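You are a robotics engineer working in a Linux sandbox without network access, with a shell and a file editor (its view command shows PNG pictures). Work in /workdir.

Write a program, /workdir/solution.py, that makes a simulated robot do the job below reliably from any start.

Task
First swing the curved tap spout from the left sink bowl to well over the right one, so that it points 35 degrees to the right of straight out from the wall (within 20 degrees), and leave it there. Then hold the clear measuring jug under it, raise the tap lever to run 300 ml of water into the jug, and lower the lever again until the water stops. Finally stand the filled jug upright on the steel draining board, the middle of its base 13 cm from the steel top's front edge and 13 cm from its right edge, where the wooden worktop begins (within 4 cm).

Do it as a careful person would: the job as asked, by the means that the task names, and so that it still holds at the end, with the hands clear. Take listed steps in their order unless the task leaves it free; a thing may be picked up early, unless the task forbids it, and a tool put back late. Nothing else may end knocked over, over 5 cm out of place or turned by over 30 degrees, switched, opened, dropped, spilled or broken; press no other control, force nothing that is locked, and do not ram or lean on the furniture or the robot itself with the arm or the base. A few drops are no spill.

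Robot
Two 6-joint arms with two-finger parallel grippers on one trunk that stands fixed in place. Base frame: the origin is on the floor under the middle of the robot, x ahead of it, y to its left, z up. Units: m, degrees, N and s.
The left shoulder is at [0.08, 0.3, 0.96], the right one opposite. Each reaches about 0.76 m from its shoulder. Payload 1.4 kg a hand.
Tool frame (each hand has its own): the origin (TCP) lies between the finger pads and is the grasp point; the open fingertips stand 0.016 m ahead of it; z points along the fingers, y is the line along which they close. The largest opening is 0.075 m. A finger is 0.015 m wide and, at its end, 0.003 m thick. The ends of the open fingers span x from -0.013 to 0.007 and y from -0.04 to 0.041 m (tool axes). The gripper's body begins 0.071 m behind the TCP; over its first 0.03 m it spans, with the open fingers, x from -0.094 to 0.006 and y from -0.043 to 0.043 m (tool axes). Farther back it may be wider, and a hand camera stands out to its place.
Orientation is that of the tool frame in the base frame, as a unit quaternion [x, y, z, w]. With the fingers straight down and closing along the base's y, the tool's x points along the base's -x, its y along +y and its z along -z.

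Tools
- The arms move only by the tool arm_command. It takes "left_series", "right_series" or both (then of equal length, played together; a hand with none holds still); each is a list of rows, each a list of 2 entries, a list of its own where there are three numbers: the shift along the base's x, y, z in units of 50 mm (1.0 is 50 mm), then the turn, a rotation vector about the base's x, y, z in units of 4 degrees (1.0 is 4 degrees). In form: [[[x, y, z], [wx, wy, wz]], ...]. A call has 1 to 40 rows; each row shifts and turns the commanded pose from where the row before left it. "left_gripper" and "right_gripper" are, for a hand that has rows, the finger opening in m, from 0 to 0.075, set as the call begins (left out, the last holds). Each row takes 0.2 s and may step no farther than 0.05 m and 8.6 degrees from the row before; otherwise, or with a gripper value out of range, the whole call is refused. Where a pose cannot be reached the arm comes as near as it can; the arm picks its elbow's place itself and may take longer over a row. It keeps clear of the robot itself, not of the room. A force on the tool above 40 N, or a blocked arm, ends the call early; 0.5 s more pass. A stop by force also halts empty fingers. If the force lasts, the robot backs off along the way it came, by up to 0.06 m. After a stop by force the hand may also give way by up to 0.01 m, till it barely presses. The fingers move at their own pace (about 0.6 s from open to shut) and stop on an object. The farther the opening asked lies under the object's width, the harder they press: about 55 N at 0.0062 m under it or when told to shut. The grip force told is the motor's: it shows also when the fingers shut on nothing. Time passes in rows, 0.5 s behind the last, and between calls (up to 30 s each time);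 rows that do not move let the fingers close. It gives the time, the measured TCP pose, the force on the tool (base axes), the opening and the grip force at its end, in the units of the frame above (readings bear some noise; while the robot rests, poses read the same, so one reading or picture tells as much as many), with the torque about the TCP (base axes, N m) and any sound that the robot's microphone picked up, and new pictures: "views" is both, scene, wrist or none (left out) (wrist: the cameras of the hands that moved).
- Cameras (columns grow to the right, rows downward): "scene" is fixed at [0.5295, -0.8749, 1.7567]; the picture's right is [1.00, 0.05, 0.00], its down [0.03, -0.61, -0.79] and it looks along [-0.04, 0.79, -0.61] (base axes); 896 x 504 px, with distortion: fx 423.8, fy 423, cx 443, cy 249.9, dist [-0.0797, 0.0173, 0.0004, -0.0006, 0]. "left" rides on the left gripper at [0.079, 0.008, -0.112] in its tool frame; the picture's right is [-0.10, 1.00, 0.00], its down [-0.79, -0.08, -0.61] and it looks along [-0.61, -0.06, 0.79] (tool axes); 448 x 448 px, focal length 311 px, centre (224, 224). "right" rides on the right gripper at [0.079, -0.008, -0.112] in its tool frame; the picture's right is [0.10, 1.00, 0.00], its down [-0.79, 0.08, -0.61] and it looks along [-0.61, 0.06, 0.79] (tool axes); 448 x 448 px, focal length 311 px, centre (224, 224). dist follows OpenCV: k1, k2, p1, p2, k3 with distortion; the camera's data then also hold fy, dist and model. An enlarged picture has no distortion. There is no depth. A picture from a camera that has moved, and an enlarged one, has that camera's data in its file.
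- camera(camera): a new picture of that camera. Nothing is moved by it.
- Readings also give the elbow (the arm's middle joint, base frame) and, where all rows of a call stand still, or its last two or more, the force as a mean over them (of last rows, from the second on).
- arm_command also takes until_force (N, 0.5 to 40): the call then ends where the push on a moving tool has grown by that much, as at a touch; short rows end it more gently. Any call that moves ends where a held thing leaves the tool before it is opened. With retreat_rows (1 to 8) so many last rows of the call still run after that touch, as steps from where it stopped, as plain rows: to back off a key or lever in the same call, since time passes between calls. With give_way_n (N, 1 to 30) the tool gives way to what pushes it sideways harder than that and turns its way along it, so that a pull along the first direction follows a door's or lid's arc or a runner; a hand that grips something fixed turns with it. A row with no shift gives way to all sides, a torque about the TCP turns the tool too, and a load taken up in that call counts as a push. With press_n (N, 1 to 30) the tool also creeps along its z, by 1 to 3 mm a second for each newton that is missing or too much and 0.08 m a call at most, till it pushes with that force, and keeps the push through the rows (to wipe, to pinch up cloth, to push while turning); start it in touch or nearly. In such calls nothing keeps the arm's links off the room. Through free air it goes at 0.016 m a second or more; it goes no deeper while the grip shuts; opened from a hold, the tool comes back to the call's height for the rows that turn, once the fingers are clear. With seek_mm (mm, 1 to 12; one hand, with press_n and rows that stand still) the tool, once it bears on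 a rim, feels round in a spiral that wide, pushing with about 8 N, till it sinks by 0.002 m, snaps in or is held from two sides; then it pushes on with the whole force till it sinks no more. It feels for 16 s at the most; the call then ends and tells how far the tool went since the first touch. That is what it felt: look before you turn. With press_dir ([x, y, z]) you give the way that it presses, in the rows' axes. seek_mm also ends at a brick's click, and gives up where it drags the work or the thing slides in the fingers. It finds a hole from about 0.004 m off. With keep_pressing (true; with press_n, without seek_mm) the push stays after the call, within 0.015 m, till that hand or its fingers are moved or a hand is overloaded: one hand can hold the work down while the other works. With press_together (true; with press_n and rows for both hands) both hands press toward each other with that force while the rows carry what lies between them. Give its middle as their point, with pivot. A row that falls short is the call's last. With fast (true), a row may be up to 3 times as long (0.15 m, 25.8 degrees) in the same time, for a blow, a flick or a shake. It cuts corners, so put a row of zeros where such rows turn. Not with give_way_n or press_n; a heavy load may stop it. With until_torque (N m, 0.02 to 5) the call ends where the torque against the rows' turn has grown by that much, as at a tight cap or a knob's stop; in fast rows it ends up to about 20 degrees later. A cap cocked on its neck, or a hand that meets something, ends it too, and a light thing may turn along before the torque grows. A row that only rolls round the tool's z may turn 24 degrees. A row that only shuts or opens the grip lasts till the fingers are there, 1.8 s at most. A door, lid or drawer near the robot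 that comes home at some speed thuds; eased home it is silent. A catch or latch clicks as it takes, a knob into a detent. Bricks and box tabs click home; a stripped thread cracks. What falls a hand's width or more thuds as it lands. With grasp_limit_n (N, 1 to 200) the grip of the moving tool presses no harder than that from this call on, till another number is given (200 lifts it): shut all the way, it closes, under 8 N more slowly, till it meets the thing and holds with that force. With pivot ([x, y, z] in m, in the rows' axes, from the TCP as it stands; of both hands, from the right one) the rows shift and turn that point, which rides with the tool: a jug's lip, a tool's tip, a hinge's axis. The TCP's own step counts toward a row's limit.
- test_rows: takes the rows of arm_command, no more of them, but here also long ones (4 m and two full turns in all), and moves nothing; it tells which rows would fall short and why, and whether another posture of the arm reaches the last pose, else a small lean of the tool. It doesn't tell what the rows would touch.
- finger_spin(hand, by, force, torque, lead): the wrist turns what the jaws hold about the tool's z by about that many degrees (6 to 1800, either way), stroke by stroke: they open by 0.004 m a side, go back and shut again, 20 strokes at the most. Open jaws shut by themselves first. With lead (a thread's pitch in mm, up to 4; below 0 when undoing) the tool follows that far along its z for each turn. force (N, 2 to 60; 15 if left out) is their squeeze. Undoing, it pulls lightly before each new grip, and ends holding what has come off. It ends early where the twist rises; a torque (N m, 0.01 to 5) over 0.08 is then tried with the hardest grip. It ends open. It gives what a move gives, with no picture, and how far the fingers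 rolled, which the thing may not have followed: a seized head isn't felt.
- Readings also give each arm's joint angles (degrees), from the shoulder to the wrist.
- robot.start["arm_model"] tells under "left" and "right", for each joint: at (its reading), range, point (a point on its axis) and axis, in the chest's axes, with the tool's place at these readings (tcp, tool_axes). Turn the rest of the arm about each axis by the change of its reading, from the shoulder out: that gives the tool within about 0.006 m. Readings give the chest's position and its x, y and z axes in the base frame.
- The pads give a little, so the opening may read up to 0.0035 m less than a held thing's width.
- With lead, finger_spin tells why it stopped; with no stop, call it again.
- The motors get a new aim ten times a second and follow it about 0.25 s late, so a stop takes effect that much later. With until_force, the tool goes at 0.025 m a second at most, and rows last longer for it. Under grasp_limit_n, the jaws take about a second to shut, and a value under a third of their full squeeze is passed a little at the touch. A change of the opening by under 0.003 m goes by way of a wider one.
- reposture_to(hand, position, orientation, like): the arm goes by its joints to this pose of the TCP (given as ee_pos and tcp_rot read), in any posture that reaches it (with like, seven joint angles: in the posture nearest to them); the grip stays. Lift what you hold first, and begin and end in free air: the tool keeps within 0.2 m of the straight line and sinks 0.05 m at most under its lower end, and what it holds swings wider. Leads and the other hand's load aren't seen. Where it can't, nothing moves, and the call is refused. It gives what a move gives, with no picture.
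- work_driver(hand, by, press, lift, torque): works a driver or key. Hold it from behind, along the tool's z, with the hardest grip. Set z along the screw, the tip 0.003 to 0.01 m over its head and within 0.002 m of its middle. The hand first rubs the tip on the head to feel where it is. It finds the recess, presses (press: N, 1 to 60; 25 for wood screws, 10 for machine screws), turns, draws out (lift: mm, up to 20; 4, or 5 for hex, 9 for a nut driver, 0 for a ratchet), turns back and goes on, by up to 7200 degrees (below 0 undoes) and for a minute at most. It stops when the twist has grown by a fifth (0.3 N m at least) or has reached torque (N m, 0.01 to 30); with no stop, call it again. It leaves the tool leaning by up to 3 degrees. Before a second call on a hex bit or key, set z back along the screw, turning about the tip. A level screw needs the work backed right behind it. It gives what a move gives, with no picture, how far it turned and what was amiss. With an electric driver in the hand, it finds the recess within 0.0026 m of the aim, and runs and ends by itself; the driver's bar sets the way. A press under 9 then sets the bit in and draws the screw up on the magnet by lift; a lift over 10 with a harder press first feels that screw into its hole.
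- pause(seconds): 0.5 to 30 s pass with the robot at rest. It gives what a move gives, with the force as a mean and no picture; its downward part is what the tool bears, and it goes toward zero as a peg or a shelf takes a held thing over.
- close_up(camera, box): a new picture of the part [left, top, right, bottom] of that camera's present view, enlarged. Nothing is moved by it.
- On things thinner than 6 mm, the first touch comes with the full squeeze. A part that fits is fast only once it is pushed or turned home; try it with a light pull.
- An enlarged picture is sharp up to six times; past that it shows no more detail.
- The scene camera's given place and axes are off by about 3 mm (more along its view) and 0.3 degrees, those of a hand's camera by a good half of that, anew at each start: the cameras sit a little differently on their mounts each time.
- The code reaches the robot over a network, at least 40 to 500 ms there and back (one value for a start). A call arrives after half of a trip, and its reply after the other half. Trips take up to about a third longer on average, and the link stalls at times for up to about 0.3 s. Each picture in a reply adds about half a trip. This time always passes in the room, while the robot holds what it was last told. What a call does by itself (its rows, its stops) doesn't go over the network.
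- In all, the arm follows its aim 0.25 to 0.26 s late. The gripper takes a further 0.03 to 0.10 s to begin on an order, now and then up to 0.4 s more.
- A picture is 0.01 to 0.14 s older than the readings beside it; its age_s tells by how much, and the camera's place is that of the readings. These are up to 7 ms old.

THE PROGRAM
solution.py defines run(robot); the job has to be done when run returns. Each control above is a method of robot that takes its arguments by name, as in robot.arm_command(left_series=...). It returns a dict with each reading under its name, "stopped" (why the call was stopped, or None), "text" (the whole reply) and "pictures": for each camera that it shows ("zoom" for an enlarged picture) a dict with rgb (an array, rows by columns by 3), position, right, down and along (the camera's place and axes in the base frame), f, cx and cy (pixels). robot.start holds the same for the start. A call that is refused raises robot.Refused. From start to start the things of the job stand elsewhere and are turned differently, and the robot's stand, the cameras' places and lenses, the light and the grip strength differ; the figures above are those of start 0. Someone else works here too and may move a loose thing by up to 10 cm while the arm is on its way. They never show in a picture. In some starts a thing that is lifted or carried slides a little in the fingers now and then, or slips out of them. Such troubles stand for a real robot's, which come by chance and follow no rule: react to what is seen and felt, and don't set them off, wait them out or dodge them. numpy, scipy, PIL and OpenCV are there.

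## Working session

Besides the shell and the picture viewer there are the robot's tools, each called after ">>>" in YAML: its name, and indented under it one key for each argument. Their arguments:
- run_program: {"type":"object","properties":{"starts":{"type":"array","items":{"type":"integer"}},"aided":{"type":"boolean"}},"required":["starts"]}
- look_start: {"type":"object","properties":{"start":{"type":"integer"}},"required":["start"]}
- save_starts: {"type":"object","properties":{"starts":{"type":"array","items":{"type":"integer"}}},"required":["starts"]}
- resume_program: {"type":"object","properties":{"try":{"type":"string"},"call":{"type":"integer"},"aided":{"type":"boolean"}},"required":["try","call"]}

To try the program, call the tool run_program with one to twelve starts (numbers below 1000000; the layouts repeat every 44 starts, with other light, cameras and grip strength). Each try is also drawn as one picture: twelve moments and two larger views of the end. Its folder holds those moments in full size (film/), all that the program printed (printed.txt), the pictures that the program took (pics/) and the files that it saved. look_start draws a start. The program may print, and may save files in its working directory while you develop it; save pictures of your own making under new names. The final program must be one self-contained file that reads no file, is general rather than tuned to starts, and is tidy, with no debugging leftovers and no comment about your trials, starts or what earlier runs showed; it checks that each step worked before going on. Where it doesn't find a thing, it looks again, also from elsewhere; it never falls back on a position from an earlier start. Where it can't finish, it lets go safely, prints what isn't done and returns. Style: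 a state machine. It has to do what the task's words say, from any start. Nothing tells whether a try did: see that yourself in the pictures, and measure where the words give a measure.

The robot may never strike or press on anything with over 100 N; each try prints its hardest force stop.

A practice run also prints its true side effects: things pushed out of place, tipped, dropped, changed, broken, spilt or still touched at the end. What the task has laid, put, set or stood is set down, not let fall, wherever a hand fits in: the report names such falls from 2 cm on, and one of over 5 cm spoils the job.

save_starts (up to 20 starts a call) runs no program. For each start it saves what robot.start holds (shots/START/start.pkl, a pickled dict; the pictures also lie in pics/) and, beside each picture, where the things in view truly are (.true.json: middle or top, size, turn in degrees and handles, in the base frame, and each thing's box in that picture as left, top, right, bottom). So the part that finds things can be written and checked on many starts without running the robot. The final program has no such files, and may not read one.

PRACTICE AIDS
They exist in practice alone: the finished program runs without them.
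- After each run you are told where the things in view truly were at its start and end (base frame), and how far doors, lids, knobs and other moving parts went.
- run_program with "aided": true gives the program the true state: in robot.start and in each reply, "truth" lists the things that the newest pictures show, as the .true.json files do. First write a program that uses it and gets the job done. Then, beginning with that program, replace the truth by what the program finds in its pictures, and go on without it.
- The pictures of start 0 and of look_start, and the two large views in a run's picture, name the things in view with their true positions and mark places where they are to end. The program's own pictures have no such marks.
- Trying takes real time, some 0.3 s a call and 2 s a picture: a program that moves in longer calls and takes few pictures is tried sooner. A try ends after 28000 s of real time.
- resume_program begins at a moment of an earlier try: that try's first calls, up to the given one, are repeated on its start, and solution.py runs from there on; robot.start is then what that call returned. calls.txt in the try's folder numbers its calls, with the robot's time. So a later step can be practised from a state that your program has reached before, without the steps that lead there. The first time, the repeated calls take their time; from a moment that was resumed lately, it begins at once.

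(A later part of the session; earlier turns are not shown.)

```bash
cd /workdir && cat src/30_vision.py
```

```text
# ---------------------------------------------------------------- fitting outlines to pictures

SUB = 5  # points on each piece of an outline


class View:
    """A picture with its camera (axes: right, down, along); pixel centres lie at whole numbers."""

    def __init__(self, picture, correction):
        axes = np.c_[picture["right"], picture["down"], picture["along"]]
        self.camera = correction @ Pose(np.array(picture["position"], float), Rotation.from_matrix(axes).as_matrix())
        self.focal = np.array([picture["f"], picture.get("fy", picture["f"])])
        self.centre = np.array([picture["cx"], picture["cy"]]) - 0.5
        self.distortion = picture.get("dist")
        self.tone = cv2.GaussianBlur(np.sqrt(picture["rgb"].astype(np.float32) + 8), (0, 0), 0.6)
        self.size = np.array(self.tone.shape[1::-1])
        self.hidden = np.zeros(self.tone.shape[:2], np.uint8)

    def pixels(self, points):
        seen = (points - self.camera.p) @ self.camera.R
        flat = seen[..., :2] / np.maximum(seen[..., 2:], 1e-3)
        if self.distortion is not None:
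            k1, k2, p1, p2, k3 = self.distortion
            r = np.minimum((flat * flat).sum(-1, keepdims=True), 2.0)
            flat = flat * (1 + r * (k1 + r * (k2 + r * k3)) + 2 * (flat @ [p2, p1])[..., None]) + r * [p2, p1]
        return flat * self.focal + self.centre

    def shows(self, pixels):
        inside = np.all((pixels >= 1) & (pixels <= self.size - 2), -1)
        return inside & (sample(self.hidden, pixels, cv2.INTER_NEAREST) == 0)

    def near(self, pieces, margin):
        """Which pieces lie in the picture or within a margin (pixels) of it."""
        middle = self.pixels(pieces[:, SUB // 2])
        return np.all((middle > -margin) & (middle < self.size + margin), 1)

    def box(self, points):
        """A square part of the picture that holds the points, as far as they are in it."""
        pixels = np.clip(self.pixels(points), 0, self.size)
        side = int(np.clip(np.ptp(pixels, axis=0).max(), 75, self.size.min()))
        corner = np.clip((pixels.min(0) + pixels.max(0) - side) / 2, 0, self.size - side).astype(int)
        return [*corner.tolist(), *(corner + side).tolist()]

    def hide(self, corners):
        hull = cv2.convexHull(self.pixels(corners).astype(np.int32))
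        cv2.fillConvexPoly(self.hidden, hull, 1)
        cv2.polylines(self.hidden, [hull], True, 1, int(self.focal[0] / 45))


def sample(image, pixels, method=cv2.INTER_LINEAR):
    return cv2.remap(image, np.ascontiguousarray(pixels, np.float32), None, method, borderMode=cv2.BORDER_REPLICATE)


def split(line, count):
    """Cuts a polyline into that many pieces of SUB points each."""
    line = np.asarray(line, float)
    along = np.r_[0, np.cumsum(np.linalg.norm(np.diff(line, axis=0), axis=1))]
    at = (np.arange(count * SUB) + 0.5) / (count * SUB) * along[-1]
    return np.stack([np.interp(at, along, line[:, k]) for k in range(3)], -1).reshape(count, SUB, 3)


def normals(pieces):
    along = np.gradient(pieces, axis=-2)
    along /= np.linalg.norm(along, axis=-1, keepdims=True) + 1e-9
    return along[..., ::-1] * [-1, 1]


def edge_profiles(view, pieces, reach, sigma):
    """The strength of edges and thin lines across each piece, from -reach to reach pixels; zero where nothing is seen."""
    steps = np.arange(-reach - 4, reach + 5)
    at = pieces[:, :, None] + steps[:, None] * normals(pieces)[:, :, None]
    tone = sample(view.tone, at.reshape(-1, len(steps), 2)).reshape(len(pieces), SUB, len(steps), 3).mean(1)
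    tone -= tone.mean(1, keepdims=True)
    slope, curve = (gaussian_filter1d(tone, sigma, axis=1, order=order, truncate=5) for order in (1, 2))
    edge = np.sqrt((slope**2 + 1.5 * (sigma * curve) ** 2).mean(-1))
    seen = view.shows(at[:, SUB // 2])
    if not seen.any():
        return np.zeros((len(pieces), 2 * reach + 1))
    edge /= edge + 2.5 * np.percentile(edge[seen], 30) + gaussian_filter1d(edge, 4 * sigma, axis=1) + 1e-6
    return np.where(seen, edge - np.median(edge[seen]), 0)[:, 4:-4]


def fit(view, outline_at, start, spread, reaches, expected=None, sigma=1.0, tries=800):
    """The parameters x at which the pieces outline_at(x) lie best on the picture's edges, and how well they do.

    They are expected within about spread of expected. Each round takes the pieces' shifts as linear in x
    and narrows a random search from its reach (pixels) down to a fraction of a pixel."""
    random = np.random.default_rng(0)
    x, spread, middle = np.array(start, float), np.array(spread, float), SUB // 2
    expected = x if expected is None else np.array(expected, float)
    for reach in reaches:
        pieces = outline_at(x)
        across = normals(pieces)[:, middle]
        shift = np.stack([((outline_at(x + d) - pieces)[:, middle] * across).sum(-1) for d in np.diag(spread / 100)]) * 100
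        edges = edge_profiles(view, pieces, reach, sigma)
        seen = edges.any(1) & (np.abs(shift).max(0) < 1000)
        if seen.sum() < 8:
            return x, 0.0
        edges, shift = edges[seen], shift[:, seen]
        stiffness, rows = shift @ shift.T * len(x) / len(edges), np.arange(len(edges)) * (2 * reach + 2)
        best = np.zeros((1, len(x)))
        for width in np.geomspace(0.7 * reach, 0.25, 12):
            table = edges
            if width > 1.5:
                table = gaussian_filter1d(maximum_filter1d(edges, 2 * int(width / 3) + 1, axis=1), width / 6 + 0.3, axis=1)
            table = np.c_[table, table[:, -1]]
            table[:, [0, -2, -1]] = np.median(table)
            jump = np.linalg.cholesky(np.linalg.inv(np.eye(len(x)) + stiffness / width**2))
            trial = np.r_[best, best[random.integers(len(best), size=tries)] + random.standard_normal((tries, len(x))) @ jump.T]
            part, whole = np.modf(np.clip(trial @ shift + reach, 0, 2 * reach))
            index = whole.astype(int) + rows
            gain = (table.flat[index] * (1 - part) + table.flat[index + 1] * part).sum(1)
            order = np.argsort(0.125 * ((trial + (x - expected) / spread) ** 2).sum(1) - gain)
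            best = trial[order[:max(3, int(tries / 25 * min(1, width / 3)))]]
        x = x + best[0] * spread
    pieces = outline_at(x)
    shown = view.shows(pieces)[:, middle].sum()
    return x, edge_profiles(view, pieces, 12, sigma)[:, 12].sum() / max(shown, 0.25 * len(pieces))


def agreement(view, candidates, blur):
    """How well each candidate's pieces (given by their two ends) run along the edges that lie near them."""
    gx, gy = (cv2.Sobel(view.tone, cv2.CV_32F, dx, 1 - dx) for dx in (1, 0))
    field = np.dstack([(gx * gx - gy * gy).sum(-1), (2 * gx * gy).sum(-1), (gx * gx + gy * gy).sum(-1)])
    field = cv2.GaussianBlur(field, (0, 0), 1.0)
    energy = field[..., 2]
    scale = energy + 4 * np.percentile(energy, 30) + 0.5 * cv2.GaussianBlur(energy, (0, 0), 5) + 1e-6
    field = cv2.GaussianBlur(field[..., :2] * ((view.hidden == 0) / scale)[..., None], (0, 0), blur)
    scores = []
    for some in np.array_split(candidates, len(candidates) // 500 + 1):
        ends = view.pixels(some)
        along, middles = ends[..., 1, :] - ends[..., 0, :], ends.mean(-2)
        dx, dy = along[..., 0], along[..., 1]
        found = sample(field, middles) * (view.shows(middles) / (dx * dx + dy * dy + 1e-9))[..., None]
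        scores.append((found[..., 0] * (dy * dy - dx * dx) - found[..., 1] * 2 * dx * dy).mean(-1))
    return np.concatenate(scores)


def search(view, pieces, about, spread, seed=0, tries=3000):
    """A coarse shift and turn (6 numbers, within about spread) that lays the pieces along the picture's edges."""
    random = np.random.default_rng(seed)
    ends = random.permutation(pieces[view.near(pieces, 40)])[:160, [0, -1]].reshape(-1, 3) - about
    best = np.zeros((1, 6))
    for width, blur in (1.2, 9.0), (0.5, 6.0), (0.2, 4.0), (0.08, 2.5), (0.04, 1.5):
        trial = best[random.integers(len(best), size=tries)] + width * random.standard_normal((tries, 6))
        turns = Rotation.from_rotvec(np.radians(trial[:, 3:] * spread[3:])).as_matrix()
        moved = ends @ turns.transpose(0, 2, 1) + about + trial[:, None, :3] * spread[:3]
        score = agreement(view, moved.reshape(tries, -1, 2, 3), blur)
        best = trial[np.argsort(0.005 * score.max() * (trial**2).sum(1) - score)[:tries // 100]]
    return best[0] * spread


def fit_rigid(view, shape, pose, about, spread, reaches=(8, 4), start=np.zeros(6)):
    """The pose, near the given one, at which shape(eye) lies best on the picture's edges, and how well it does."""
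    def pieces_at(x):
        at = nudge(x, about) @ pose
        return at.place(shape(at.inverse().place(view.camera.p)))

    keep = view.near(pieces_at(start), 20)
    if keep.sum() < 8:
        return pose, 0.0
    x, quality = fit(view, lambda x: view.pixels(pieces_at(x)[keep]), start, spread, reaches, expected=np.zeros(6))
    return nudge(x, about) @ pose, quality


def nudge(x, about):
    """The motion that turns by x[3:6] about a point and shifts by x[:3]."""
    return Pose(x[:3], np.eye(3)).turned(x[3:6], about + x[:3])


# ---------------------------------------------------------------- shapes of the things

def tube(centre, u, w, eye, taper=0.0):
    """The two outlines, seen from the eye, of a tube along centre whose cross-sections have the half axes u and w."""
    u, w, sight = np.broadcast_to(u, centre.shape), np.broadcast_to(w, centre.shape), eye - centre
    axis = np.cross(u, w)
    axis = axis / np.linalg.norm(axis, axis=1, keepdims=True)
    a, b = (sight * u).sum(1) / (u * u).sum(1), (sight * w).sum(1) / (w * w).sum(1)
    width = 1 + taper * (sight * axis).sum(1) / np.linalg.norm(u, axis=1)
    facing, half = np.arctan2(b, a), np.arccos(np.clip(width / np.hypot(a, b), -1, 1))
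    return [centre + np.cos(at)[:, None] * u + np.sin(at)[:, None] * w for at in (facing + half, facing - half)]


def ring(radius, z, first=0.0, last=360.0):
    at = np.radians(np.linspace(first, last, 73))
    return np.c_[radius * np.cos(at), radius * np.sin(at), 0 * at + z]


def rounded_box(x0, x1, y0, y1, radius, z):
    corners = [(x1 - radius, y1 - radius), (x0 + radius, y1 - radius), (x0 + radius, y0 + radius), (x1 - radius, y0 + radius)]
    line = np.concatenate([ring(radius, z, 90 * k, 90 * k + 90) + [x, y, 0] for k, (x, y) in enumerate(corners)])
    return np.r_[line, line[:1]]


# The sink unit, in its own frame: the base's axes, with the origin on the floor under the tap.
AHEAD, LEFT = np.eye(3)[:2]
BOARD_Z = 0.897
STEEL_FRONT, STEEL_RIGHT = -0.485, -0.678
SPOUT_REACH = 0.149
LEVER_PIVOT = np.array([0.0, 0.0585, 0.96])
COUNTER = np.concatenate([
    split(rounded_box(-0.3585, 0.0326, -0.3325, -0.0155, 0.089, BOARD_Z), 40),
    split(rounded_box(-0.3623, 0.0223, 0.0198, 0.345, 0.089, BOARD_Z), 40),
    split([[-0.474, -1.0, 0.9], [-0.474, 0.7, 0.9]], 40),
    split([[0.1584, -1.0, 0.9017], [0.1584, 0.7, 0.9017]], 40),
    split([[-0.47, -0.6804, 0.9], [0.14, -0.6804, 0.9]], 20)])
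WALL = np.concatenate([
    *(split([[0.16, y, 0.92], [0.16, y, 1.5]], 14) for y in 0.1311 * np.arange(-8, 6) - 0.0202),
    split([[0.1572, -0.68, 1.1866], [0.1572, 0.7, 1.1866]], 50),
    split([[0.1568, -1.0, 1.531], [0.1568, 0.7, 1.531]], 30)])


def spout_shape(eye, angle):
    """The swan neck, swung that many degrees to the right."""
    out, bend = -heading(angle), np.radians(np.r_[0, np.linspace(0, 180, 19), 180])
    across = np.outer(np.sin(bend), UP) - np.outer(np.cos(bend), out)
    centre = SPOUT_REACH / 2 * (out + across) + 1.1754 * UP
    centre[[0, -1], 2] = 1.0, 1.1524
    mouth, facing = SPOUT_REACH * out, azimuth_of(eye - SPOUT_REACH * out)
    lines = tube(centre, 0.0106 * across, 0.0106 * np.cross(UP, out), eye)
    return np.concatenate([*(split(line, 28) for line in lines), split(ring(0.0106, 1.1524, facing - 80, facing + 80) + mouth, 3)])


def mixer_shape(eye):
    """The tap's body, its side barrel and the shut lever."""
    facing, rising = azimuth_of(eye), azimuth_of((eye - LEVER_PIVOT)[[0, 2]])
    body = tube(np.outer([0.91, 0.99], UP), 0.0204 * AHEAD, 0.0204 * LEFT, eye)
    barrel = tube(np.outer([0.025, 0.0763], LEFT) + 0.96 * UP, 0.0185 * UP, 0.0185 * AHEAD, eye)
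    lever = tube(np.outer([0.025, 0.0756], UP) + LEVER_PIVOT, 0.0038 * AHEAD, 0.0038 * LEFT, eye)
    seams = [ring(0.0185, y, rising - 75, rising + 75)[:, [0, 2, 1]] + 0.96 * UP for y in (0.0515, 0.0763)]
    return np.concatenate([split(line, 4) for line in (*body, *barrel, *lever, *seams, ring(0.0204, 0.99, facing - 80, facing + 80))])


def kitchen_shape(eye):
    riser = tube(np.outer([1.0, 1.17], UP), 0.0106 * AHEAD, 0.0106 * LEFT, eye)
    return np.concatenate([COUNTER, WALL, mixer_shape(eye), *(split(line, 10) for line in riser)])


# The jug, in its own frame: the origin in the middle of its base, x toward the handle.
JUG_HEIGHT, JUG_RADIUS, JUG_TAPER = 0.146, 0.05, 0.0616


def beaker_shape(eye, lip=0.0):
    at = np.linspace(0, 360, 73)
    rim = ring(1.0, 0.0) * (JUG_RADIUS + JUG_TAPER * JUG_HEIGHT + lip * np.exp(-(((at - 180) / 15) ** 2)))[:, None]
    heights = np.linspace(0.008, 0.135, 8)[:, None]
    radii = JUG_RADIUS + JUG_TAPER * heights
    sides = tube(heights * UP, radii * AHEAD, radii * LEFT, eye, JUG_TAPER)
    return np.concatenate([split(rim + JUG_HEIGHT * UP, 48), split(ring(0.0502, 0.0026), 32), split(ring(0.0406, 0.0), 16),
                           *(split(line, 14) for line in sides)])


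def handle_shape(eye):
    """A flat bar with rounded edges that leaves the wall under the rim, bends down and ends free."""
    bend = np.radians(np.r_[90, np.linspace(90, 0, 7), 0])
    across = np.c_[np.cos(bend), 0 * bend, np.sin(bend)]
    centre = [0.083, 0.0, 0.118] + 0.012 * across
    centre[[0, -1]] = [0.058, 0.0, 0.127], [0.0924, 0.0, 0.037]
    thickness = np.r_[0.008, np.linspace(0.007, 0.0045, 7), 0.0045]
    lines = []
    for line in tube(centre, 0.004 * across, 0.004 * LEFT, eye):
        way = np.tanh(1500 * ((line - centre) * across).sum(1)), np.tanh(1500 * line[:, 1])
        lines.append(line + (way[0] * (thickness - 0.004))[:, None] * across + np.outer(way[1] * 0.0067, LEFT))
    middle, half = (lines[0][-1] + lines[1][-1]) / 2, np.radians(np.linspace(0, 180, 9))
    tip = middle + np.outer(np.cos(half), lines[0][-1] - middle) - np.outer(np.sin(half), 0.008 * UP)
    return np.concatenate([split(lines[0], 14), split(lines[1], 14), split(tip, 3)])


def jug_shape(eye):
    return np.r_[beaker_shape(eye, lip=0.0132), handle_shape(eye)]


# ---------------------------------------------------------------- finding the things

NO_CHANGE = Pose(np.zeros(3), np.eye(3))


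def best_of(findings):
    return max(findings, key=lambda finding: finding[1])


def grid(xs, ys, z):
    return np.stack(np.meshgrid(xs, ys, [z]), -1).reshape(-1, 3)


def find_sink(view):
    """The pose of the sink unit as the scene camera sees it, and the quality of the fit."""
    places = grid(np.arange(0.55, 1.0, 0.01), np.arange(-0.6, 0.7, 0.01), 0.0)
    score = agreement(view, COUNTER[::2, [0, -1]] + places[:, None, None], 1.5)
    warmth = np.clip(5 * (view.tone[..., 0] - view.tone[..., 2]) / view.tone.mean(-1), 0, 1)
    for wooden, ys in (1, np.linspace(-0.76, -0.7, 4)), (-1, np.linspace(-0.66, -0.52, 4)):
        patch = grid(np.linspace(-0.42, 0.1, 6), ys, 0.9)
        score += 0.3 * wooden * sample(warmth, view.pixels(patch + places[:, None])).mean(-1)
    spread = np.array([0.015, 0.015, 0.003, 0.25, 0.25, 0.25])
    return fit_rigid(view, lambda eye: np.r_[COUNTER, WALL], upright(places[np.argmax(score)], 0), view.camera.p, spread, (10, 4, 3))


def find_kitchen(view, hand, shift, turn, searches):
    """Where a hand's camera sees the kitchen, if the hand is within about shift and turn of its place, and the quality."""
    spread = np.repeat([shift, turn], 3)
    starts = [np.zeros(6), *(search(view, kitchen_shape(view.camera.p), hand, spread, seed) for seed in range(searches))]
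    return best_of(fit_rigid(view, kitchen_shape, NO_CHANGE, hand, spread, (12, 4), start) for start in starts)


def find_spout(view):
    """The spout's angle and the quality of the fit."""
    eye, angles = view.camera.p, np.arange(-70.0, 71.0)
    score = agreement(view, np.array([spout_shape(eye, angle)[:, [0, -1]] for angle in angles]), 2.5)
    x, quality = fit(view, lambda x: view.pixels(spout_shape(eye, x[3]) + x[:3]),
                     [0, 0, 0, angles[np.argmax(score)]], [0.001, 0.001, 0.001, 2.0], (12, 6))
    return x[3], quality


def fit_held_jug(view, jug, hand):
    return fit_rigid(view, jug_shape, jug, hand, np.repeat([0.003, 1.5], 3), (14, 5))


def fit_standing_jug(view, jug, shift=0.004, turn=4.0):
    return fit_rigid(view, jug_shape, jug, jug.p, np.array([shift, shift, 0.0015, 0.5, 0.5, turn]), (14, 5))


def find_jug(view, xs, ys):
    """The pose of the jug, standing somewhere in that area, and the quality of the fit."""
    eye, places = view.camera.p, grid(np.arange(*xs, 0.005), np.arange(*ys, 0.005), BOARD_Z)
    blur = 0.003 * view.focal[0] / np.linalg.norm(eye - places.mean(0))
    outline = beaker_shape(eye - places.mean(0))[::2, [0, -1]]
    score, found = agreement(view, outline + places[:, None, None], blur), []
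    for _ in range(3):
        place = places[np.argmax(score)]
        score[np.linalg.norm(places - place, axis=1) < 0.015] = -1
        place = fit_rigid(view, beaker_shape, upright(place, 0), place, np.array([0.005, 0.005, 0.0015, 0.5, 0.5, 0.1]), (14,))[0].p
        jugs = [upright([*place[:2], BOARD_Z], azimuth) for azimuth in range(0, 360, 3)]
        turned = np.array([jug.place(jug_shape(jug.inverse().place(eye))[:, [0, -1]]) for jug in jugs])
        found.append(fit_standing_jug(view, jugs[np.argmax(agreement(view, turned, 0.6 * blur))]))
    return best_of(found)
```

```bash
cd /workdir && cat src/40_job.py; cat src/0*.py
```

```text
# ---------------------------------------------------------------- the job

GOAL = np.array([STEEL_FRONT + 0.13, STEEL_RIGHT + 0.13, BOARD_Z])
BOARD = (-0.48, -0.06), (-0.74, -0.34)
SPOUT_ANGLE, VOLUME = 35.0, 300.0
JUG_WEIGHT = 1.8
HANDLE_GRIP = hand_pose([0.0645, 0.0, 0.085], 180, 22)
CARRY_HEIGHT = 0.028
KITCHEN_SEEN, SPOUT_SEEN, JUG_SEEN = 0.16, 0.12, 0.11
MOST_VISITS = 8


class Job:
    """A state machine: each state does one step, checks it and returns the state that follows."""

    def __init__(self, robot):
        self.link = Link(robot)
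        self.visits = Counter()
        self.spout = self.jug = self.held = None
        self.volume = 0.0
        self.filled = False

    def run(self):
        state = self.locate_sink
        while state:
            self.visits[state] += 1
            if self.visits[state] > MOST_VISITS:
                raise Trouble(f"tried {state.__name__} too often")
            state = state()

    def note(self, *words):
        pass

    # ---- looking

    def look(self, arm, searches=0, shift=0.006, turn=1.2):
        """A picture of the hand's camera. The kitchen in it tells the arm where its hand truly is."""
        view, hand = arm.view(), arm.pose
        kitchen, quality = find_kitchen(view, hand.p, shift, turn, searches)
        if quality < KITCHEN_SEEN + 0.04 and not searches:
            kitchen, quality = find_kitchen(view, hand.p, 1.5 * shift, 1.5 * turn, 1)
        view.placed = quality > KITCHEN_SEEN
        if view.placed:
            view.camera = kitchen.inverse() @ view.camera
            arm.learn(kitchen.inverse() @ hand)
        self.note("look", arm.side, round(quality, 2), (1000 * (arm.pose.p - hand.p)).round(), turn_between(hand, arm.pose).round(1))
        return view

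    def scene_view(self, points):
        picture = self.link.call("close_up", camera="scene", box=self.scene.box(points))["pictures"]["zoom"]
        return View(picture, self.to_sink)

    def look_at_held_jug(self):
        """Measures anew how the jug sits in the fingers. Returns the picture."""
        arm = self.jug_arm
        view = self.look(arm)
        jug, quality = fit_held_jug(view, arm.pose @ self.held, arm.pose.p)
        self.note("held", round(quality, 2), (1000 * (jug.inverse() @ arm.pose).p).round(), turn_between(HANDLE_GRIP, jug.inverse() @ arm.pose).round(1))
        if quality > JUG_SEEN:
            self.held = arm.pose.inverse() @ jug
        return view

    # ---- planning

    def rest_pose(self, arm, azimuth=0.0, dip=35.0):
        return hand_pose(arm.mount + 0.33 * heading(azimuth) + 0.2 * UP, azimuth, dip)

    def out_of_sight_pose(self, rank):
        """A resting pose of the jug's arm that leaves the scene camera a clear view of the board."""
        arm, board = self.jug_arm, np.array([np.mean(BOARD[0]), np.mean(BOARD[1]), 1.0])
        sight = board + np.outer(np.linspace(0, 1, 30), self.scene.camera.p - board)
        poses = [self.rest_pose(arm, azimuth) for azimuth in (40, 0, -35, -70)]
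        poses.sort(key=lambda pose: -min(np.linalg.norm(sight - pose.place([0, 0, z]), axis=1).min() for z in (0, -0.2)))
        return poses[rank % 2]

    def outlet(self, angle, z):
        return z * UP - SPOUT_REACH * heading(angle)

    def handle_ease(self, jug):
        arm, grip = self.jug_arm, jug @ HANDLE_GRIP
        back = grip.shifted(0.07 * jug.R[:, 0])
        off_worktop = back.place(-TCP_FROM_WRIST)[1] - (STEEL_RIGHT - 0.14)
        sideways = abs(arm.joints(back)[4])
        return min(arm.ease(grip), arm.ease(back), arm.ease(back.shifted(0.13 * UP)), 400 * off_worktop, 75 - sideways)

    def plan_turn(self, jug):
        """A pinch on the rim, and where to stand the jug with it so that its handle faces the arm, or more nearly so."""
        arm, places = self.jug_arm, []
        for x, y, off in itertools.product((-0.33, -0.27, -0.21), (-0.45, -0.53), range(-110, 111, 10)):
            spot = np.array([x, y, BOARD_Z])
            place = upright(spot, arm.bearing(spot) + 180 + off)
            ease = self.handle_ease(place)
            places.append((min(ease, 20) if ease > 12 else -abs(off) / 4, place))
        places.sort(key=lambda entry: -entry[0])
        best, best_score = None, -np.inf
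        for dip, side, at in itertools.product((50, 40, 32), (1, -1), [*range(50, 141, 15), *range(-50, -141, -15)]):
            pinch = hand_pose(0.057 * heading(at) + 0.133 * UP, at + 90 * side, dip)

            def room(where):
                return min(arm.ease(where @ pinch), arm.ease((where @ pinch).shifted(0.07 * UP)))

            if room(jug) < 6:
                continue
            for merit, place in places:
                turn = azimuth_of((place @ pinch).R[:, 2]) - azimuth_of((jug @ pinch).R[:, 2])
                score = merit + 0.3 * dip - 0.03 * abs(turn) - 15 * np.linalg.norm(place.p - jug.p)
                if score > best_score and room(place) >= 6:
                    best, best_score = (pinch, place, turn), score
        if best is None:
            raise Trouble("the jug stands out of reach")
        return best

    # ---- states: getting ready

    def locate_sink(self):
        picture = self.link.call("camera", camera="scene")["pictures"]["scene"]
        sink, quality = find_sink(View(picture, NO_CHANGE))
        self.note("sink", round(quality, 2), sink.p.round(3))
        if quality < 0.12:
            return self.locate_sink
        self.to_sink = sink.inverse()
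        self.scene = View(picture, self.to_sink)
        middle = np.array([-0.2, -0.2, BOARD_Z])
        self.tap_arm, self.jug_arm = (Arm(self.link, side, sink.place(middle) - middle) for side in ("left", "right"))
        return self.place_hands

    def place_hands(self):
        """Raises each hand to face the tap and finds out where it truly is."""
        for arm in self.tap_arm, self.jug_arm:
            for more, dip in (0, 35), (-12, 27), (12, 42), (0, 20):
                arm.swing(self.rest_pose(arm, 0.6 * arm.bearing(0 * UP) + more, dip), grip=WIDE_OPEN)
                if self.look(arm, 3, 0.015, 3.5).placed:
                    break
            else:
                raise Trouble(f"the {arm.side} camera doesn't show the kitchen")
        return self.check_spout

    # ---- states: the spout

    def check_spout(self):
        arm, retries = self.tap_arm, self.visits[self.check_spout] - self.visits[self.swing_spout] - 1
        bearing = arm.bearing(0 * UP) + (0, 8, -8)[retries % 3]
        arm.swing(hand_pose(1.15 * UP - 0.31 * heading(bearing), bearing, -5))
        angle, quality = find_spout(self.look(arm))
        self.note("spout", round(angle, 1), round(quality, 2))
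        if quality < SPOUT_SEEN:
            return self.check_spout
        self.spout = angle
        return self.seek_jug if abs(angle - SPOUT_ANGLE) < 8 else self.swing_spout

    def swing_spout(self):
        """Puts the open fingers astride the spout's mouth and pushes it round."""
        arm, way = self.tap_arm, np.sign(SPOUT_ANGLE - self.spout)

        def astride(angle, pushing=0.0, back=0.0):
            outlet = self.outlet(angle, 1.176)
            bearing = arm.bearing(outlet)
            pose = hand_pose(outlet, bearing + np.clip(angle - bearing, -10, 20), -10)
            return pose.shifted(pose.R @ [0, -0.026 * way * pushing, 0.01 - back])

        first, last = self.spout, SPOUT_ANGLE + 6 * way
        arm.glide(astride(first, back=0.09))
        self.look(arm)
        arm.glide(astride(first))
        arm.glide(astride(first, 1))
        arm.move(lambda t: astride(first + t * (last - first), 1), 0.015)
        arm.glide(astride(SPOUT_ANGLE))
        arm.glide(astride(SPOUT_ANGLE, back=0.1))
        return self.check_spout

    # ---- states: getting hold of the jug

    def seek_jug(self):
        """Looks over the whole board with the scene camera."""
        self.jug_arm.swing(self.out_of_sight_pose(self.visits[self.seek_jug] - 1), grip=WIDE_OPEN)
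        view = self.scene_view(np.r_[grid(*BOARD, BOARD_Z), grid(*BOARD, BOARD_Z + JUG_HEIGHT)])
        self.jug, quality = find_jug(view, *BOARD)
        self.note("scene jug", round(quality, 2), self.jug.p.round(3), round(azimuth_of(self.jug.R[:, 0])))
        return self.inspect_jug

    def inspect_jug(self):
        """Looks at the jug from close by, where it was last seen."""
        arm, (x, y, _) = self.jug_arm, self.jug.p
        bearing, distance = arm.bearing(self.jug.p), np.hypot(*(self.jug.p - arm.mount)[:2])
        arm.swing(hand_pose((arm.mount + max(distance - 0.14, 0.22) * heading(bearing)) * [1, 1, 0] + 1.13 * UP, bearing, 55))
        view = self.look(arm)
        jug, quality = best_of([fit_standing_jug(view, self.jug), find_jug(view, (x - 0.12, x + 0.12), (y - 0.12, y + 0.12))])
        self.note("wrist jug", round(quality, 2), jug.p.round(3), round(azimuth_of(jug.R[:, 0])))
        if quality < JUG_SEEN:
            return self.seek_jug
        moved, self.jug = np.linalg.norm(jug.p - self.jug.p), jug
        if moved > 0.03:
            return self.inspect_jug
        return self.take_jug if self.handle_ease(jug) > 8 else self.turn_jug

    def jug_in_place(self):
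        jug, quality = fit_standing_jug(self.look(self.jug_arm), self.jug)
        self.note("in place", round(quality, 2), jug.p.round(3), round(azimuth_of(jug.R[:, 0])))
        if quality > JUG_SEEN:
            self.jug = jug
        return quality > JUG_SEEN

    def turn_jug(self):
        """Pinches the rim and turns the jug so that its handle can be reached."""
        arm = self.jug_arm
        pinch, place, turn = self.plan_turn(self.jug)
        self.note("turn", round(turn), place.p, round(azimuth_of(place.R[:, 0])), "dip", round(np.degrees(np.arcsin(-pinch.R[2, 2]))))
        arm.swing((self.jug @ pinch).shifted(0.07 * UP), grip=0.055)
        if not self.jug_in_place():
            return self.inspect_jug
        jug, azimuth = self.jug, azimuth_of(self.jug.R[:, 0])
        turn += wrap(azimuth_of(place.R[:, 0]) - azimuth - turn)
        arm.glide((jug @ pinch).shifted(0.04 * UP))
        arm.glide(jug @ pinch, 0.015)
        arm.settle(jug @ pinch)
        arm.set_grip(0.0)
        if arm.gap > 0.002:
            def lifted(t):
                return upright(jug.p + t * (place.p - jug.p) + 0.015 * UP, azimuth + t * turn) @ pinch

            arm.load = JUG_WEIGHT, pinch.inverse().place(0.07 * UP)
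            if arm.glide(lifted(0), 0.01) and arm.move(lifted, 0.025):
                arm.load = None
                arm.glide(place @ pinch, 0.008)
            arm.load, self.jug = None, upright([*(arm.pose @ pinch.inverse()).p[:2], BOARD_Z], azimuth + turn)
        arm.set_grip(0.045)
        arm.glide(arm.pose.shifted(0.08 * UP), 0.015)
        arm.set_grip(WIDE_OPEN)
        return self.inspect_jug

    def take_jug(self):
        """Takes the handle deep between the fingers."""
        arm = self.jug_arm

        def before_handle(back, up=0.0):
            return (self.jug @ HANDLE_GRIP).shifted(back * self.jug.R[:, 0] + up * UP)

        arm.swing(before_handle(0.07, 0.13), grip=WIDE_OPEN)
        arm.glide(before_handle(0.07))
        if not self.jug_in_place():
            arm.glide(before_handle(0.07, 0.13))
            return self.inspect_jug
        arm.glide(before_handle(0.06))
        arm.glide(before_handle(0), 0.012)
        arm.settle(before_handle(0))
        arm.set_grip(0.0)
        self.held = arm.pose.inverse() @ self.jug.shifted(-0.008 * self.jug.R[:, 0])
        if not self.holding:
            return self.let_go
        self.look_at_held_jug()
        self.bear()
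        jug = arm.pose @ self.held
        self.carry(upright([*jug.p[:2], BOARD_Z + CARRY_HEIGHT], azimuth_of(jug.R[:, 0])), 0.01)
        if not self.holding:
            return self.let_go
        return self.stand_jug if self.filled else self.hold_under_spout

    @property
    def holding(self):
        return self.held is not None and 0.012 < self.jug_arm.gap < 0.026

    def bear(self):
        self.jug_arm.load = JUG_WEIGHT + 0.00981 * self.volume, self.held.place(0.05 * UP)

    def carry(self, jug, step=0.02):
        return self.jug_arm.glide(jug @ self.held.inverse(), step)

    def let_go(self):
        """Opens the hand and draws it back from the handle."""
        arm = self.jug_arm
        jug, arm.load, self.held = arm.pose @ self.held, None, None
        self.jug = upright([*jug.p[:2], BOARD_Z], azimuth_of(jug.R[:, 0]))
        arm.set_grip(WIDE_OPEN)
        back = arm.aim.shifted(0.07 * self.jug.R[:, 0])
        arm.glide(back, 0.012)
        self.jug_in_place()
        arm.glide(back.shifted(0.13 * UP))
        return self.check_jug if self.filled else self.inspect_jug

    # ---- states: filling

    def under_spout(self):
        """The jug under the spout's mouth, or as near to that as the arm reaches."""
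        arm, spot = self.jug_arm, self.outlet(self.spout, 0.895) - 0.006 * LEFT
        bearing = arm.bearing(spot)
        for short in np.arange(0, 0.032, 0.002):
            jug = upright(spot - short * heading(bearing), bearing + 180)
            jug = jug.turned(-min(8, 400 * short) * heading(bearing + 90), jug.p + JUG_HEIGHT * UP)
            if arm.ease(jug @ self.held.inverse()) > 6:
                break
        return jug

    def over_bowl(self):
        spot = self.outlet(self.spout, BOARD_Z + CARRY_HEIGHT)
        bearing = self.jug_arm.bearing(spot)
        return upright(spot - 0.07 * heading(bearing), bearing + 180)

    def hold_under_spout(self):
        arm = self.jug_arm
        self.look_at_held_jug()
        self.carry(self.over_bowl())
        self.look_at_held_jug()
        for _ in range(3):
            self.carry(self.under_spout(), 0.012)
            arm.settle(self.under_spout() @ self.held.inverse())
            self.look_at_held_jug()
            miss = (arm.pose @ self.held).p - self.under_spout().p
            self.note("under", (1000 * miss).round(), self.stream_offset())
            if np.linalg.norm(miss) < 0.008:
                break
        return self.grip_lever

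    def stream_offset(self):
        """How far from the middle of the jug's mouth the water would fall."""
        mouth = (self.jug_arm.pose @ self.held).place(JUG_HEIGHT * UP)
        return np.hypot(*(mouth - self.outlet(self.spout, 0.0))[:2])

    def at_lever(self, back=0.0, up=0.0):
        pin = LEVER_PIVOT + 0.056 * UP
        grip = hand_pose(pin, self.tap_arm.bearing(pin), 2)
        return grip.shifted((0.005 - back) * grip.R[:, 2] + up * UP)

    def grip_lever(self):
        arm = self.tap_arm
        arm.swing(self.at_lever(0.24, 0.08), grip=0.05)
        arm.glide(self.at_lever(0.16, 0.04))
        self.look(arm)
        arm.glide(self.at_lever(0.07, 0.01))
        self.look(arm)
        arm.glide(self.at_lever(), 0.012)
        arm.settle(self.at_lever())
        arm.set_grip(0.0)
        self.on_lever = arm.aim
        return self.fill if 0.005 < arm.gap < 0.014 else self.leave_lever

    def run_water(self, angle, rows):
        """Raises the lever, keeps it there for so many rows and lowers it to its stop, all in one call."""
        angles = [angle / 3, 2 * angle / 3, *[angle] * rows, angle - 8, angle - 16, -6, -6, -3]
        self.tap_arm.follow([self.tap_arm.order_for(self.on_lever.turned(-a * AHEAD, LEVER_PIVOT)) for a in angles])

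    def water_view(self):
        arm = self.jug_arm
        whole = arm.view()
        return arm.view(whole.box((arm.pose @ self.held).place(np.r_[ring(0.064, -0.006), ring(0.064, 0.07)])))

    def fill(self):
        self.water_view()
        for angle, rows in (16, 6), (16, 6), (16, 6), (16, 3), (12, 3), (12, 1):
            self.run_water(angle, rows)
            self.link.call("pause", seconds=1.0)
            self.water_view()
        self.volume, self.filled = 300.0, True
        return self.leave_lever

    def leave_lever(self):
        arm = self.tap_arm
        arm.set_grip(0.05)
        arm.glide(self.at_lever(0.07, 0.01), 0.012)
        self.look(arm)
        arm.glide(self.at_lever(0.24, 0.08))
        arm.swing(self.rest_pose(arm, 10))
        return self.leave_spout if self.filled else self.grip_lever

    # ---- states: standing the jug

    def leave_spout(self):
        self.look_at_held_jug()
        self.bear()
        self.carry(self.over_bowl(), 0.012)
        self.jug_arm.settle(self.over_bowl() @ self.held.inverse(), 0.008)
        return self.stand_jug

    def stand_jug(self):
        arm = self.jug_arm
        jug = max((upright(GOAL, arm.bearing(GOAL) + 180 + off) for off in sorted(range(-50, 51, 5), key=abs)),
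                  key=lambda place: min(self.handle_ease(place), 25))
        self.look_at_held_jug()
        self.carry(jug.shifted(CARRY_HEIGHT * UP))
        self.look_at_held_jug()
        self.carry(jug.shifted(0.015 * UP), 0.01)
        arm.load = None
        self.carry(jug, 0.005)
        return self.let_go

    def check_jug(self):
        self.jug_arm.swing(self.out_of_sight_pose(0))
        view = self.scene_view(GOAL + np.r_[ring(0.11, 0.0), ring(0.11, JUG_HEIGHT)])
        self.note("final", self.jug.p - GOAL)
        return None


def run(robot):
    Job(robot).run()cat: 'src/0*.py': No such file or directory
```

```bash
cd /workdir && cat dev/harness.py dev/tools.py dev/jugm.py lg.sh build.py solution.py
```

```text
import os; os.environ['OMP_NUM_THREADS']='1'; os.environ['OPENBLAS_NUM_THREADS']='1'
import sys,pickle,time,traceback
sys.path.insert(0,'/workdir')
import numpy as np, job
from job import *
cv2.setNumThreads(1); np.set_printoptions(suppress=True,linewidth=200)
def where(depth=2):
    fr=sys._getframe(depth); names=[]
    while fr and fr.f_code.co_name!='run':
        if fr.f_code.co_name not in('call','follow','trace','move','<lambda>','<module>','<genexpr>','wrapped'): names.append(fr.f_code.co_name)
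        fr=fr.f_back
    return '/'.join(names[::-1])
class Proxy:
    """logs every call; hides the truth from the program"""
    limit=420
    def __init__(s,robot):
        s.r=robot; s.start=robot.start; s.Refused=robot.Refused; s.f=open('log.txt','w'); s.n=0; s.truth={}; s.job=None; s.kept=[]; s.note(robot.start); s.t0=time.time(); s.read={}
    def log(s,*a): print(*a,file=s.f,flush=True)
    def note(s,r):
        for t in r.get('truth',[]) or []: s.truth[t['name']]=t
    def tr(s):
        T=s.truth
        if 'measuring jug' not in T or 'tap spout' not in T: return ''
        j=T['measuring jug']; o=np.array(T['tap spout']['pivot']); p=np.array(j['centre'])-o-0.0135*heading(j['yaw'])
        return f"TRUE jug {p[:2].round(3)} yaw {j.get('yaw')} tilt {j.get('tilt')} foot {j.get('foot_top_z',[0])[0]} "+' '.join(f"{k[4:]} {v.get('now')}" for k,v in T.items() if k.startswith('tap'))
    def __getattr__(s,name):
        def call(**k):
            if s.n>s.limit or time.time()-s.t0>2400: s.log('HARNESS LIMIT'); raise SystemExit('harness limit')
            try: r=getattr(s.r,name)(**k)
            except s.Refused as e: s.log('REFUSED',name,e); raise
            s.n+=1; s.note(r); tag=where(); J=s.job
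            if 'left_ee_pos' in r: s.read={a:b for a,b in r.items() if a.startswith(('left_','right_'))}
            if name=='arm_command':
                for h in('left','right'):
                    if h+'_series' in k:
                        arm=[a for a in(J.tap_arm,J.jug_arm) if a.side==h][0]; aim=chain(arm.told)[0].shifted(MOUNT[h])
                        for sh,tu in k[h+'_series']: aim=Pose(aim.p+0.05*np.array(sh),rotation(4*np.array(tu))@aim.R)
                        P=Pose(np.array(r[h+'_ee_pos']),Rotation.from_quat(r[h+'_tcp_rot']).as_matrix()); K=arm.pose_at(joints_for(P.shifted(-MOUNT[h])))
                        extra={a:b for a,b in r.items() if not a.startswith(('left_','right_','chest')) and 'allow a turn' not in a and a not in('text','pictures','truth','t','stopped','stops so far')}
                        s.log(f"#{s.n} t={r['t']:.1f} {tag} {h[0]} at={np.round(K.p,3)} err={np.round((P.p-aim.p)*1000).astype(int)} rot={np.round(turn_between(aim,P),1)} F={r[h+'_wrist_force']} gap={r[h+'_finger_gap']}",r['stopped'] or '',extra or '')
            else:
                s.log(f"#{s.n} {tag} {name}",s.tr() if 'pictures' in r and r['pictures'] else '')
                for cam,pic in (r.get('pictures') or {}).items():
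                    pic=dict(pic); pic['png']=cv2.imencode('.png',pic.pop('rgb'))[1]
                    st={a.side:(a.mount,a.offsets) for a in(getattr(J,'tap_arm',None),getattr(J,'jug_arm',None)) if a}
                    s.kept.append(dict(tag=tag,cam=k.get('camera'),zoom=cam=='zoom',pic=pic,truth=dict(s.truth),read=s.read,n=s.n,arms=st,held=getattr(J,'held',None),jug=getattr(J,'jug',None),volume=getattr(J,'volume',None),to_sink=getattr(J,'to_sink',None)))
            return r
        return call
def run(robot,cls=Job):
    p=Proxy(robot); j=p.job=cls(p); j.note=lambda *a:p.log('     >',*a)
    try: j.run()
    except Exception: p.log(traceback.format_exc()); print(traceback.format_exc()[-300:])
    finally: pickle.dump(p.kept,open('kept.pkl','wb')); p.log('real',round(time.time()-p.t0),'cpu',round(time.process_time()))
import os; os.environ['OMP_NUM_THREADS']='1'; os.environ['OPENBLAS_NUM_THREADS']='1'
import sys; sys.path.insert(0,'/workdir')
from job import *
from mont import mont
import pickle,glob,time
from multiprocessing import Pool
cv2.setNumThreads(1)
np.set_printoptions(suppress=True,linewidth=200)
def draw(pic,uv=None,im=None,col=(0,0,255),gain=1,r=1.0):
    if im is None:
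        im=np.ascontiguousarray(pic['rgb'][...,::-1])
        if gain!=1: im=np.clip((im.astype(float)-np.median(im))*gain+120,0,255).astype(np.uint8)
    if uv is not None:
      for p in (uv[:,SUB//2] if uv.ndim==3 else uv):
        if np.all(np.abs(p)<5000): cv2.circle(im,(int(round(p[0]*16)),int(round(p[1]*16))),int(16*r),col,-1,cv2.LINE_AA,4)
    return im
def kept(run):
    K=pickle.load(open(f'/workdir/runs/{run}/kept.pkl','rb'))
    for k in K:
        if 'png' in k['pic']: k['pic']['rgb']=cv2.imdecode(k['pic'].pop('png'),1)
    return K
def arm_of(k,side=None):
    side=side or k['cam']; a=Arm(Fake(k),side,np.zeros(3)); a.mount,a.offsets=k['arms'][side]; return a
class Fake:
    def __init__(s,k): s.set(k)
    def set(s,k): s.readings=k['read']; s.pic=k['pic']
    def call(s,*a,**k): return {'pictures':{'left':s.pic,'right':s.pic,'zoom':s.pic}}
def tap_of(k): return np.array(k['truth']['tap spout']['pivot'])*[1,1,0]
def jug_of(k):
    j=k['truth']['measuring jug']; return upright(np.array([*j['centre'][:2],0.897])-0.0135*heading(j['yaw'])-tap_of(k),j['yaw'])
def outline(v,shape,P): return v.pixels(P.place(shape(P.inverse().place(v.camera.p))))
from tools import *
JP=dict(r0=0.05,tp=0.0616,cv=0.0,H=0.146,R=0.059,lip=0.0132,lw=15.,rb=0.0492,zb=0.002,ri=0.0475,zf=0.0045,wall=0.002,rc=0.0406,
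 x1=0.095,x0=0.0924,z0=0.038,L=0.011,t0=0.0045,t1=0.0045,t2=0.007,t3=0.008,w0=0.0107,w1=0.0107,w2=0.0107,ar=0.016,za=0.114,zw=0.127,q=1.6,
 a0=-118.,a1=-104.,a2=-110.,k1=0.021,k2=0.037,k3=0.052,k4=0.067,k5=0.082,k6=0.096,k7=0.109,k8=0.122)
STEP={k:(1.0 if k in('lw','a0','a1','a2') else 0.1 if k=='q' else 0.01 if k=='tp' else 0.001) for k in JP}
def rad(p,z): return p['r0']+p['tp']*z+p['cv']*4*z*(0.146-z)/0.146**2
def parts(p,eye):
    at=np.linspace(0,360,73); P={}
    P['rim']=split(ring(1.0,0.0)*(p['R']+p['lip']*np.exp(-((at-180)/p['lw'])**2))[:,None]+p['H']*UP,48)
    P['base']=split(ring(p['rb'],p['zb']),32); P['floor']=split(ring(p['ri'],p['zf']),32); P['contact']=split(ring(p['rc'],0),24)
    h=np.linspace(0.008,0.135,8)[:,None]; r=rad(p,h)
    P['sides']=np.concatenate([split(l,14) for l in tube(h*UP,r*AHEAD,r*LEFT,eye,p['tp'])]); r=r-p['wall']
    P['inner']=np.concatenate([split(l,14) for l in tube(h*UP,r*AHEAD,r*LEFT,eye,p['tp'])])
    b=np.radians(np.linspace(0,90,9)); arc=np.c_[p['x1']-p['ar']+p['ar']*np.cos(b),0*b,p['za']+p['ar']*np.sin(b)]
    c=split(np.r_[[[p['x0'],0,p['z0']]],arc,[[0.06,0,p['zw']]]],14).reshape(-1,3); s=np.linspace(0,1,len(c))
    t=np.interp(s,[0,.5,.8,1],[p['t0'],p['t1'],p['t2'],p['t3']]); w=np.interp(s,[0,.55,1],[p['w0'],p['w1'],p['w2']])
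    al=np.gradient(c,axis=0); al/=np.linalg.norm(al,axis=1,keepdims=True); ac=np.cross(LEFT,al)
    n=np.cross(al,eye-c); nu,nw=(n*ac).sum(1)*t,n[:,1]*w; q=p['q']; N=(abs(nu)**q+abs(nw)**q)**((q-1)/q)
    off=(t*np.sign(nu)*abs(nu)**(q-1)/N)[:,None]*ac+np.outer(w*np.sign(nw)*abs(nw)**(q-1)/N,LEFT)
    P['handle']=np.r_[c+off,c-off].reshape(-1,SUB,3)
    hx=np.array([p['t0'],p['w0'],p['L']]); sg=(eye-c[0])/hx; sg/=np.linalg.norm(sg); sd=np.cross(sg,UP); sd/=np.linalg.norm(sd); a=np.linspace(0,np.pi,19)
    P['tip']=split(c[0]+(np.outer(np.cos(a),sd)+np.outer(np.sin(a),np.cross(sg,sd)))*hx,5)
    P['ticks']=np.concatenate([split(ring(rad(p,p[f'k{i}']),p[f'k{i}'],p['a0'],p['a1'] if i%2==0 else p['a2']),1) for i in range(1,9)])
    return P
def shape(p,eye): return np.concatenate(list(parts(p,eye).values()))
NAMES=np.concatenate([[k]*len(v) for k,v in parts(JP,np.array([.3,.1,.2])).items()])
#!/bin/bash
# lg.sh run [pattern]
sed 's/mixer knob/mk/; s/hold_under_spout/hus/; s/look_at_held_jug/lah/; s/ F=\[[^]]*\]//; s/ rot=\[[^]]*\]//; s/  */ /g' runs/$1/log.txt | grep -v "view camera $" | cut -c1-190 | grep -E "${2:-.}"
import glob
open('/workdir/job.py','w').write(''.join(open(f).read() for f in sorted(glob.glob('/workdir/src/*.py'))).rstrip()+'\n')
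import sys; sys.path.insert(0,'/workdir/dev')
from harness import run
```

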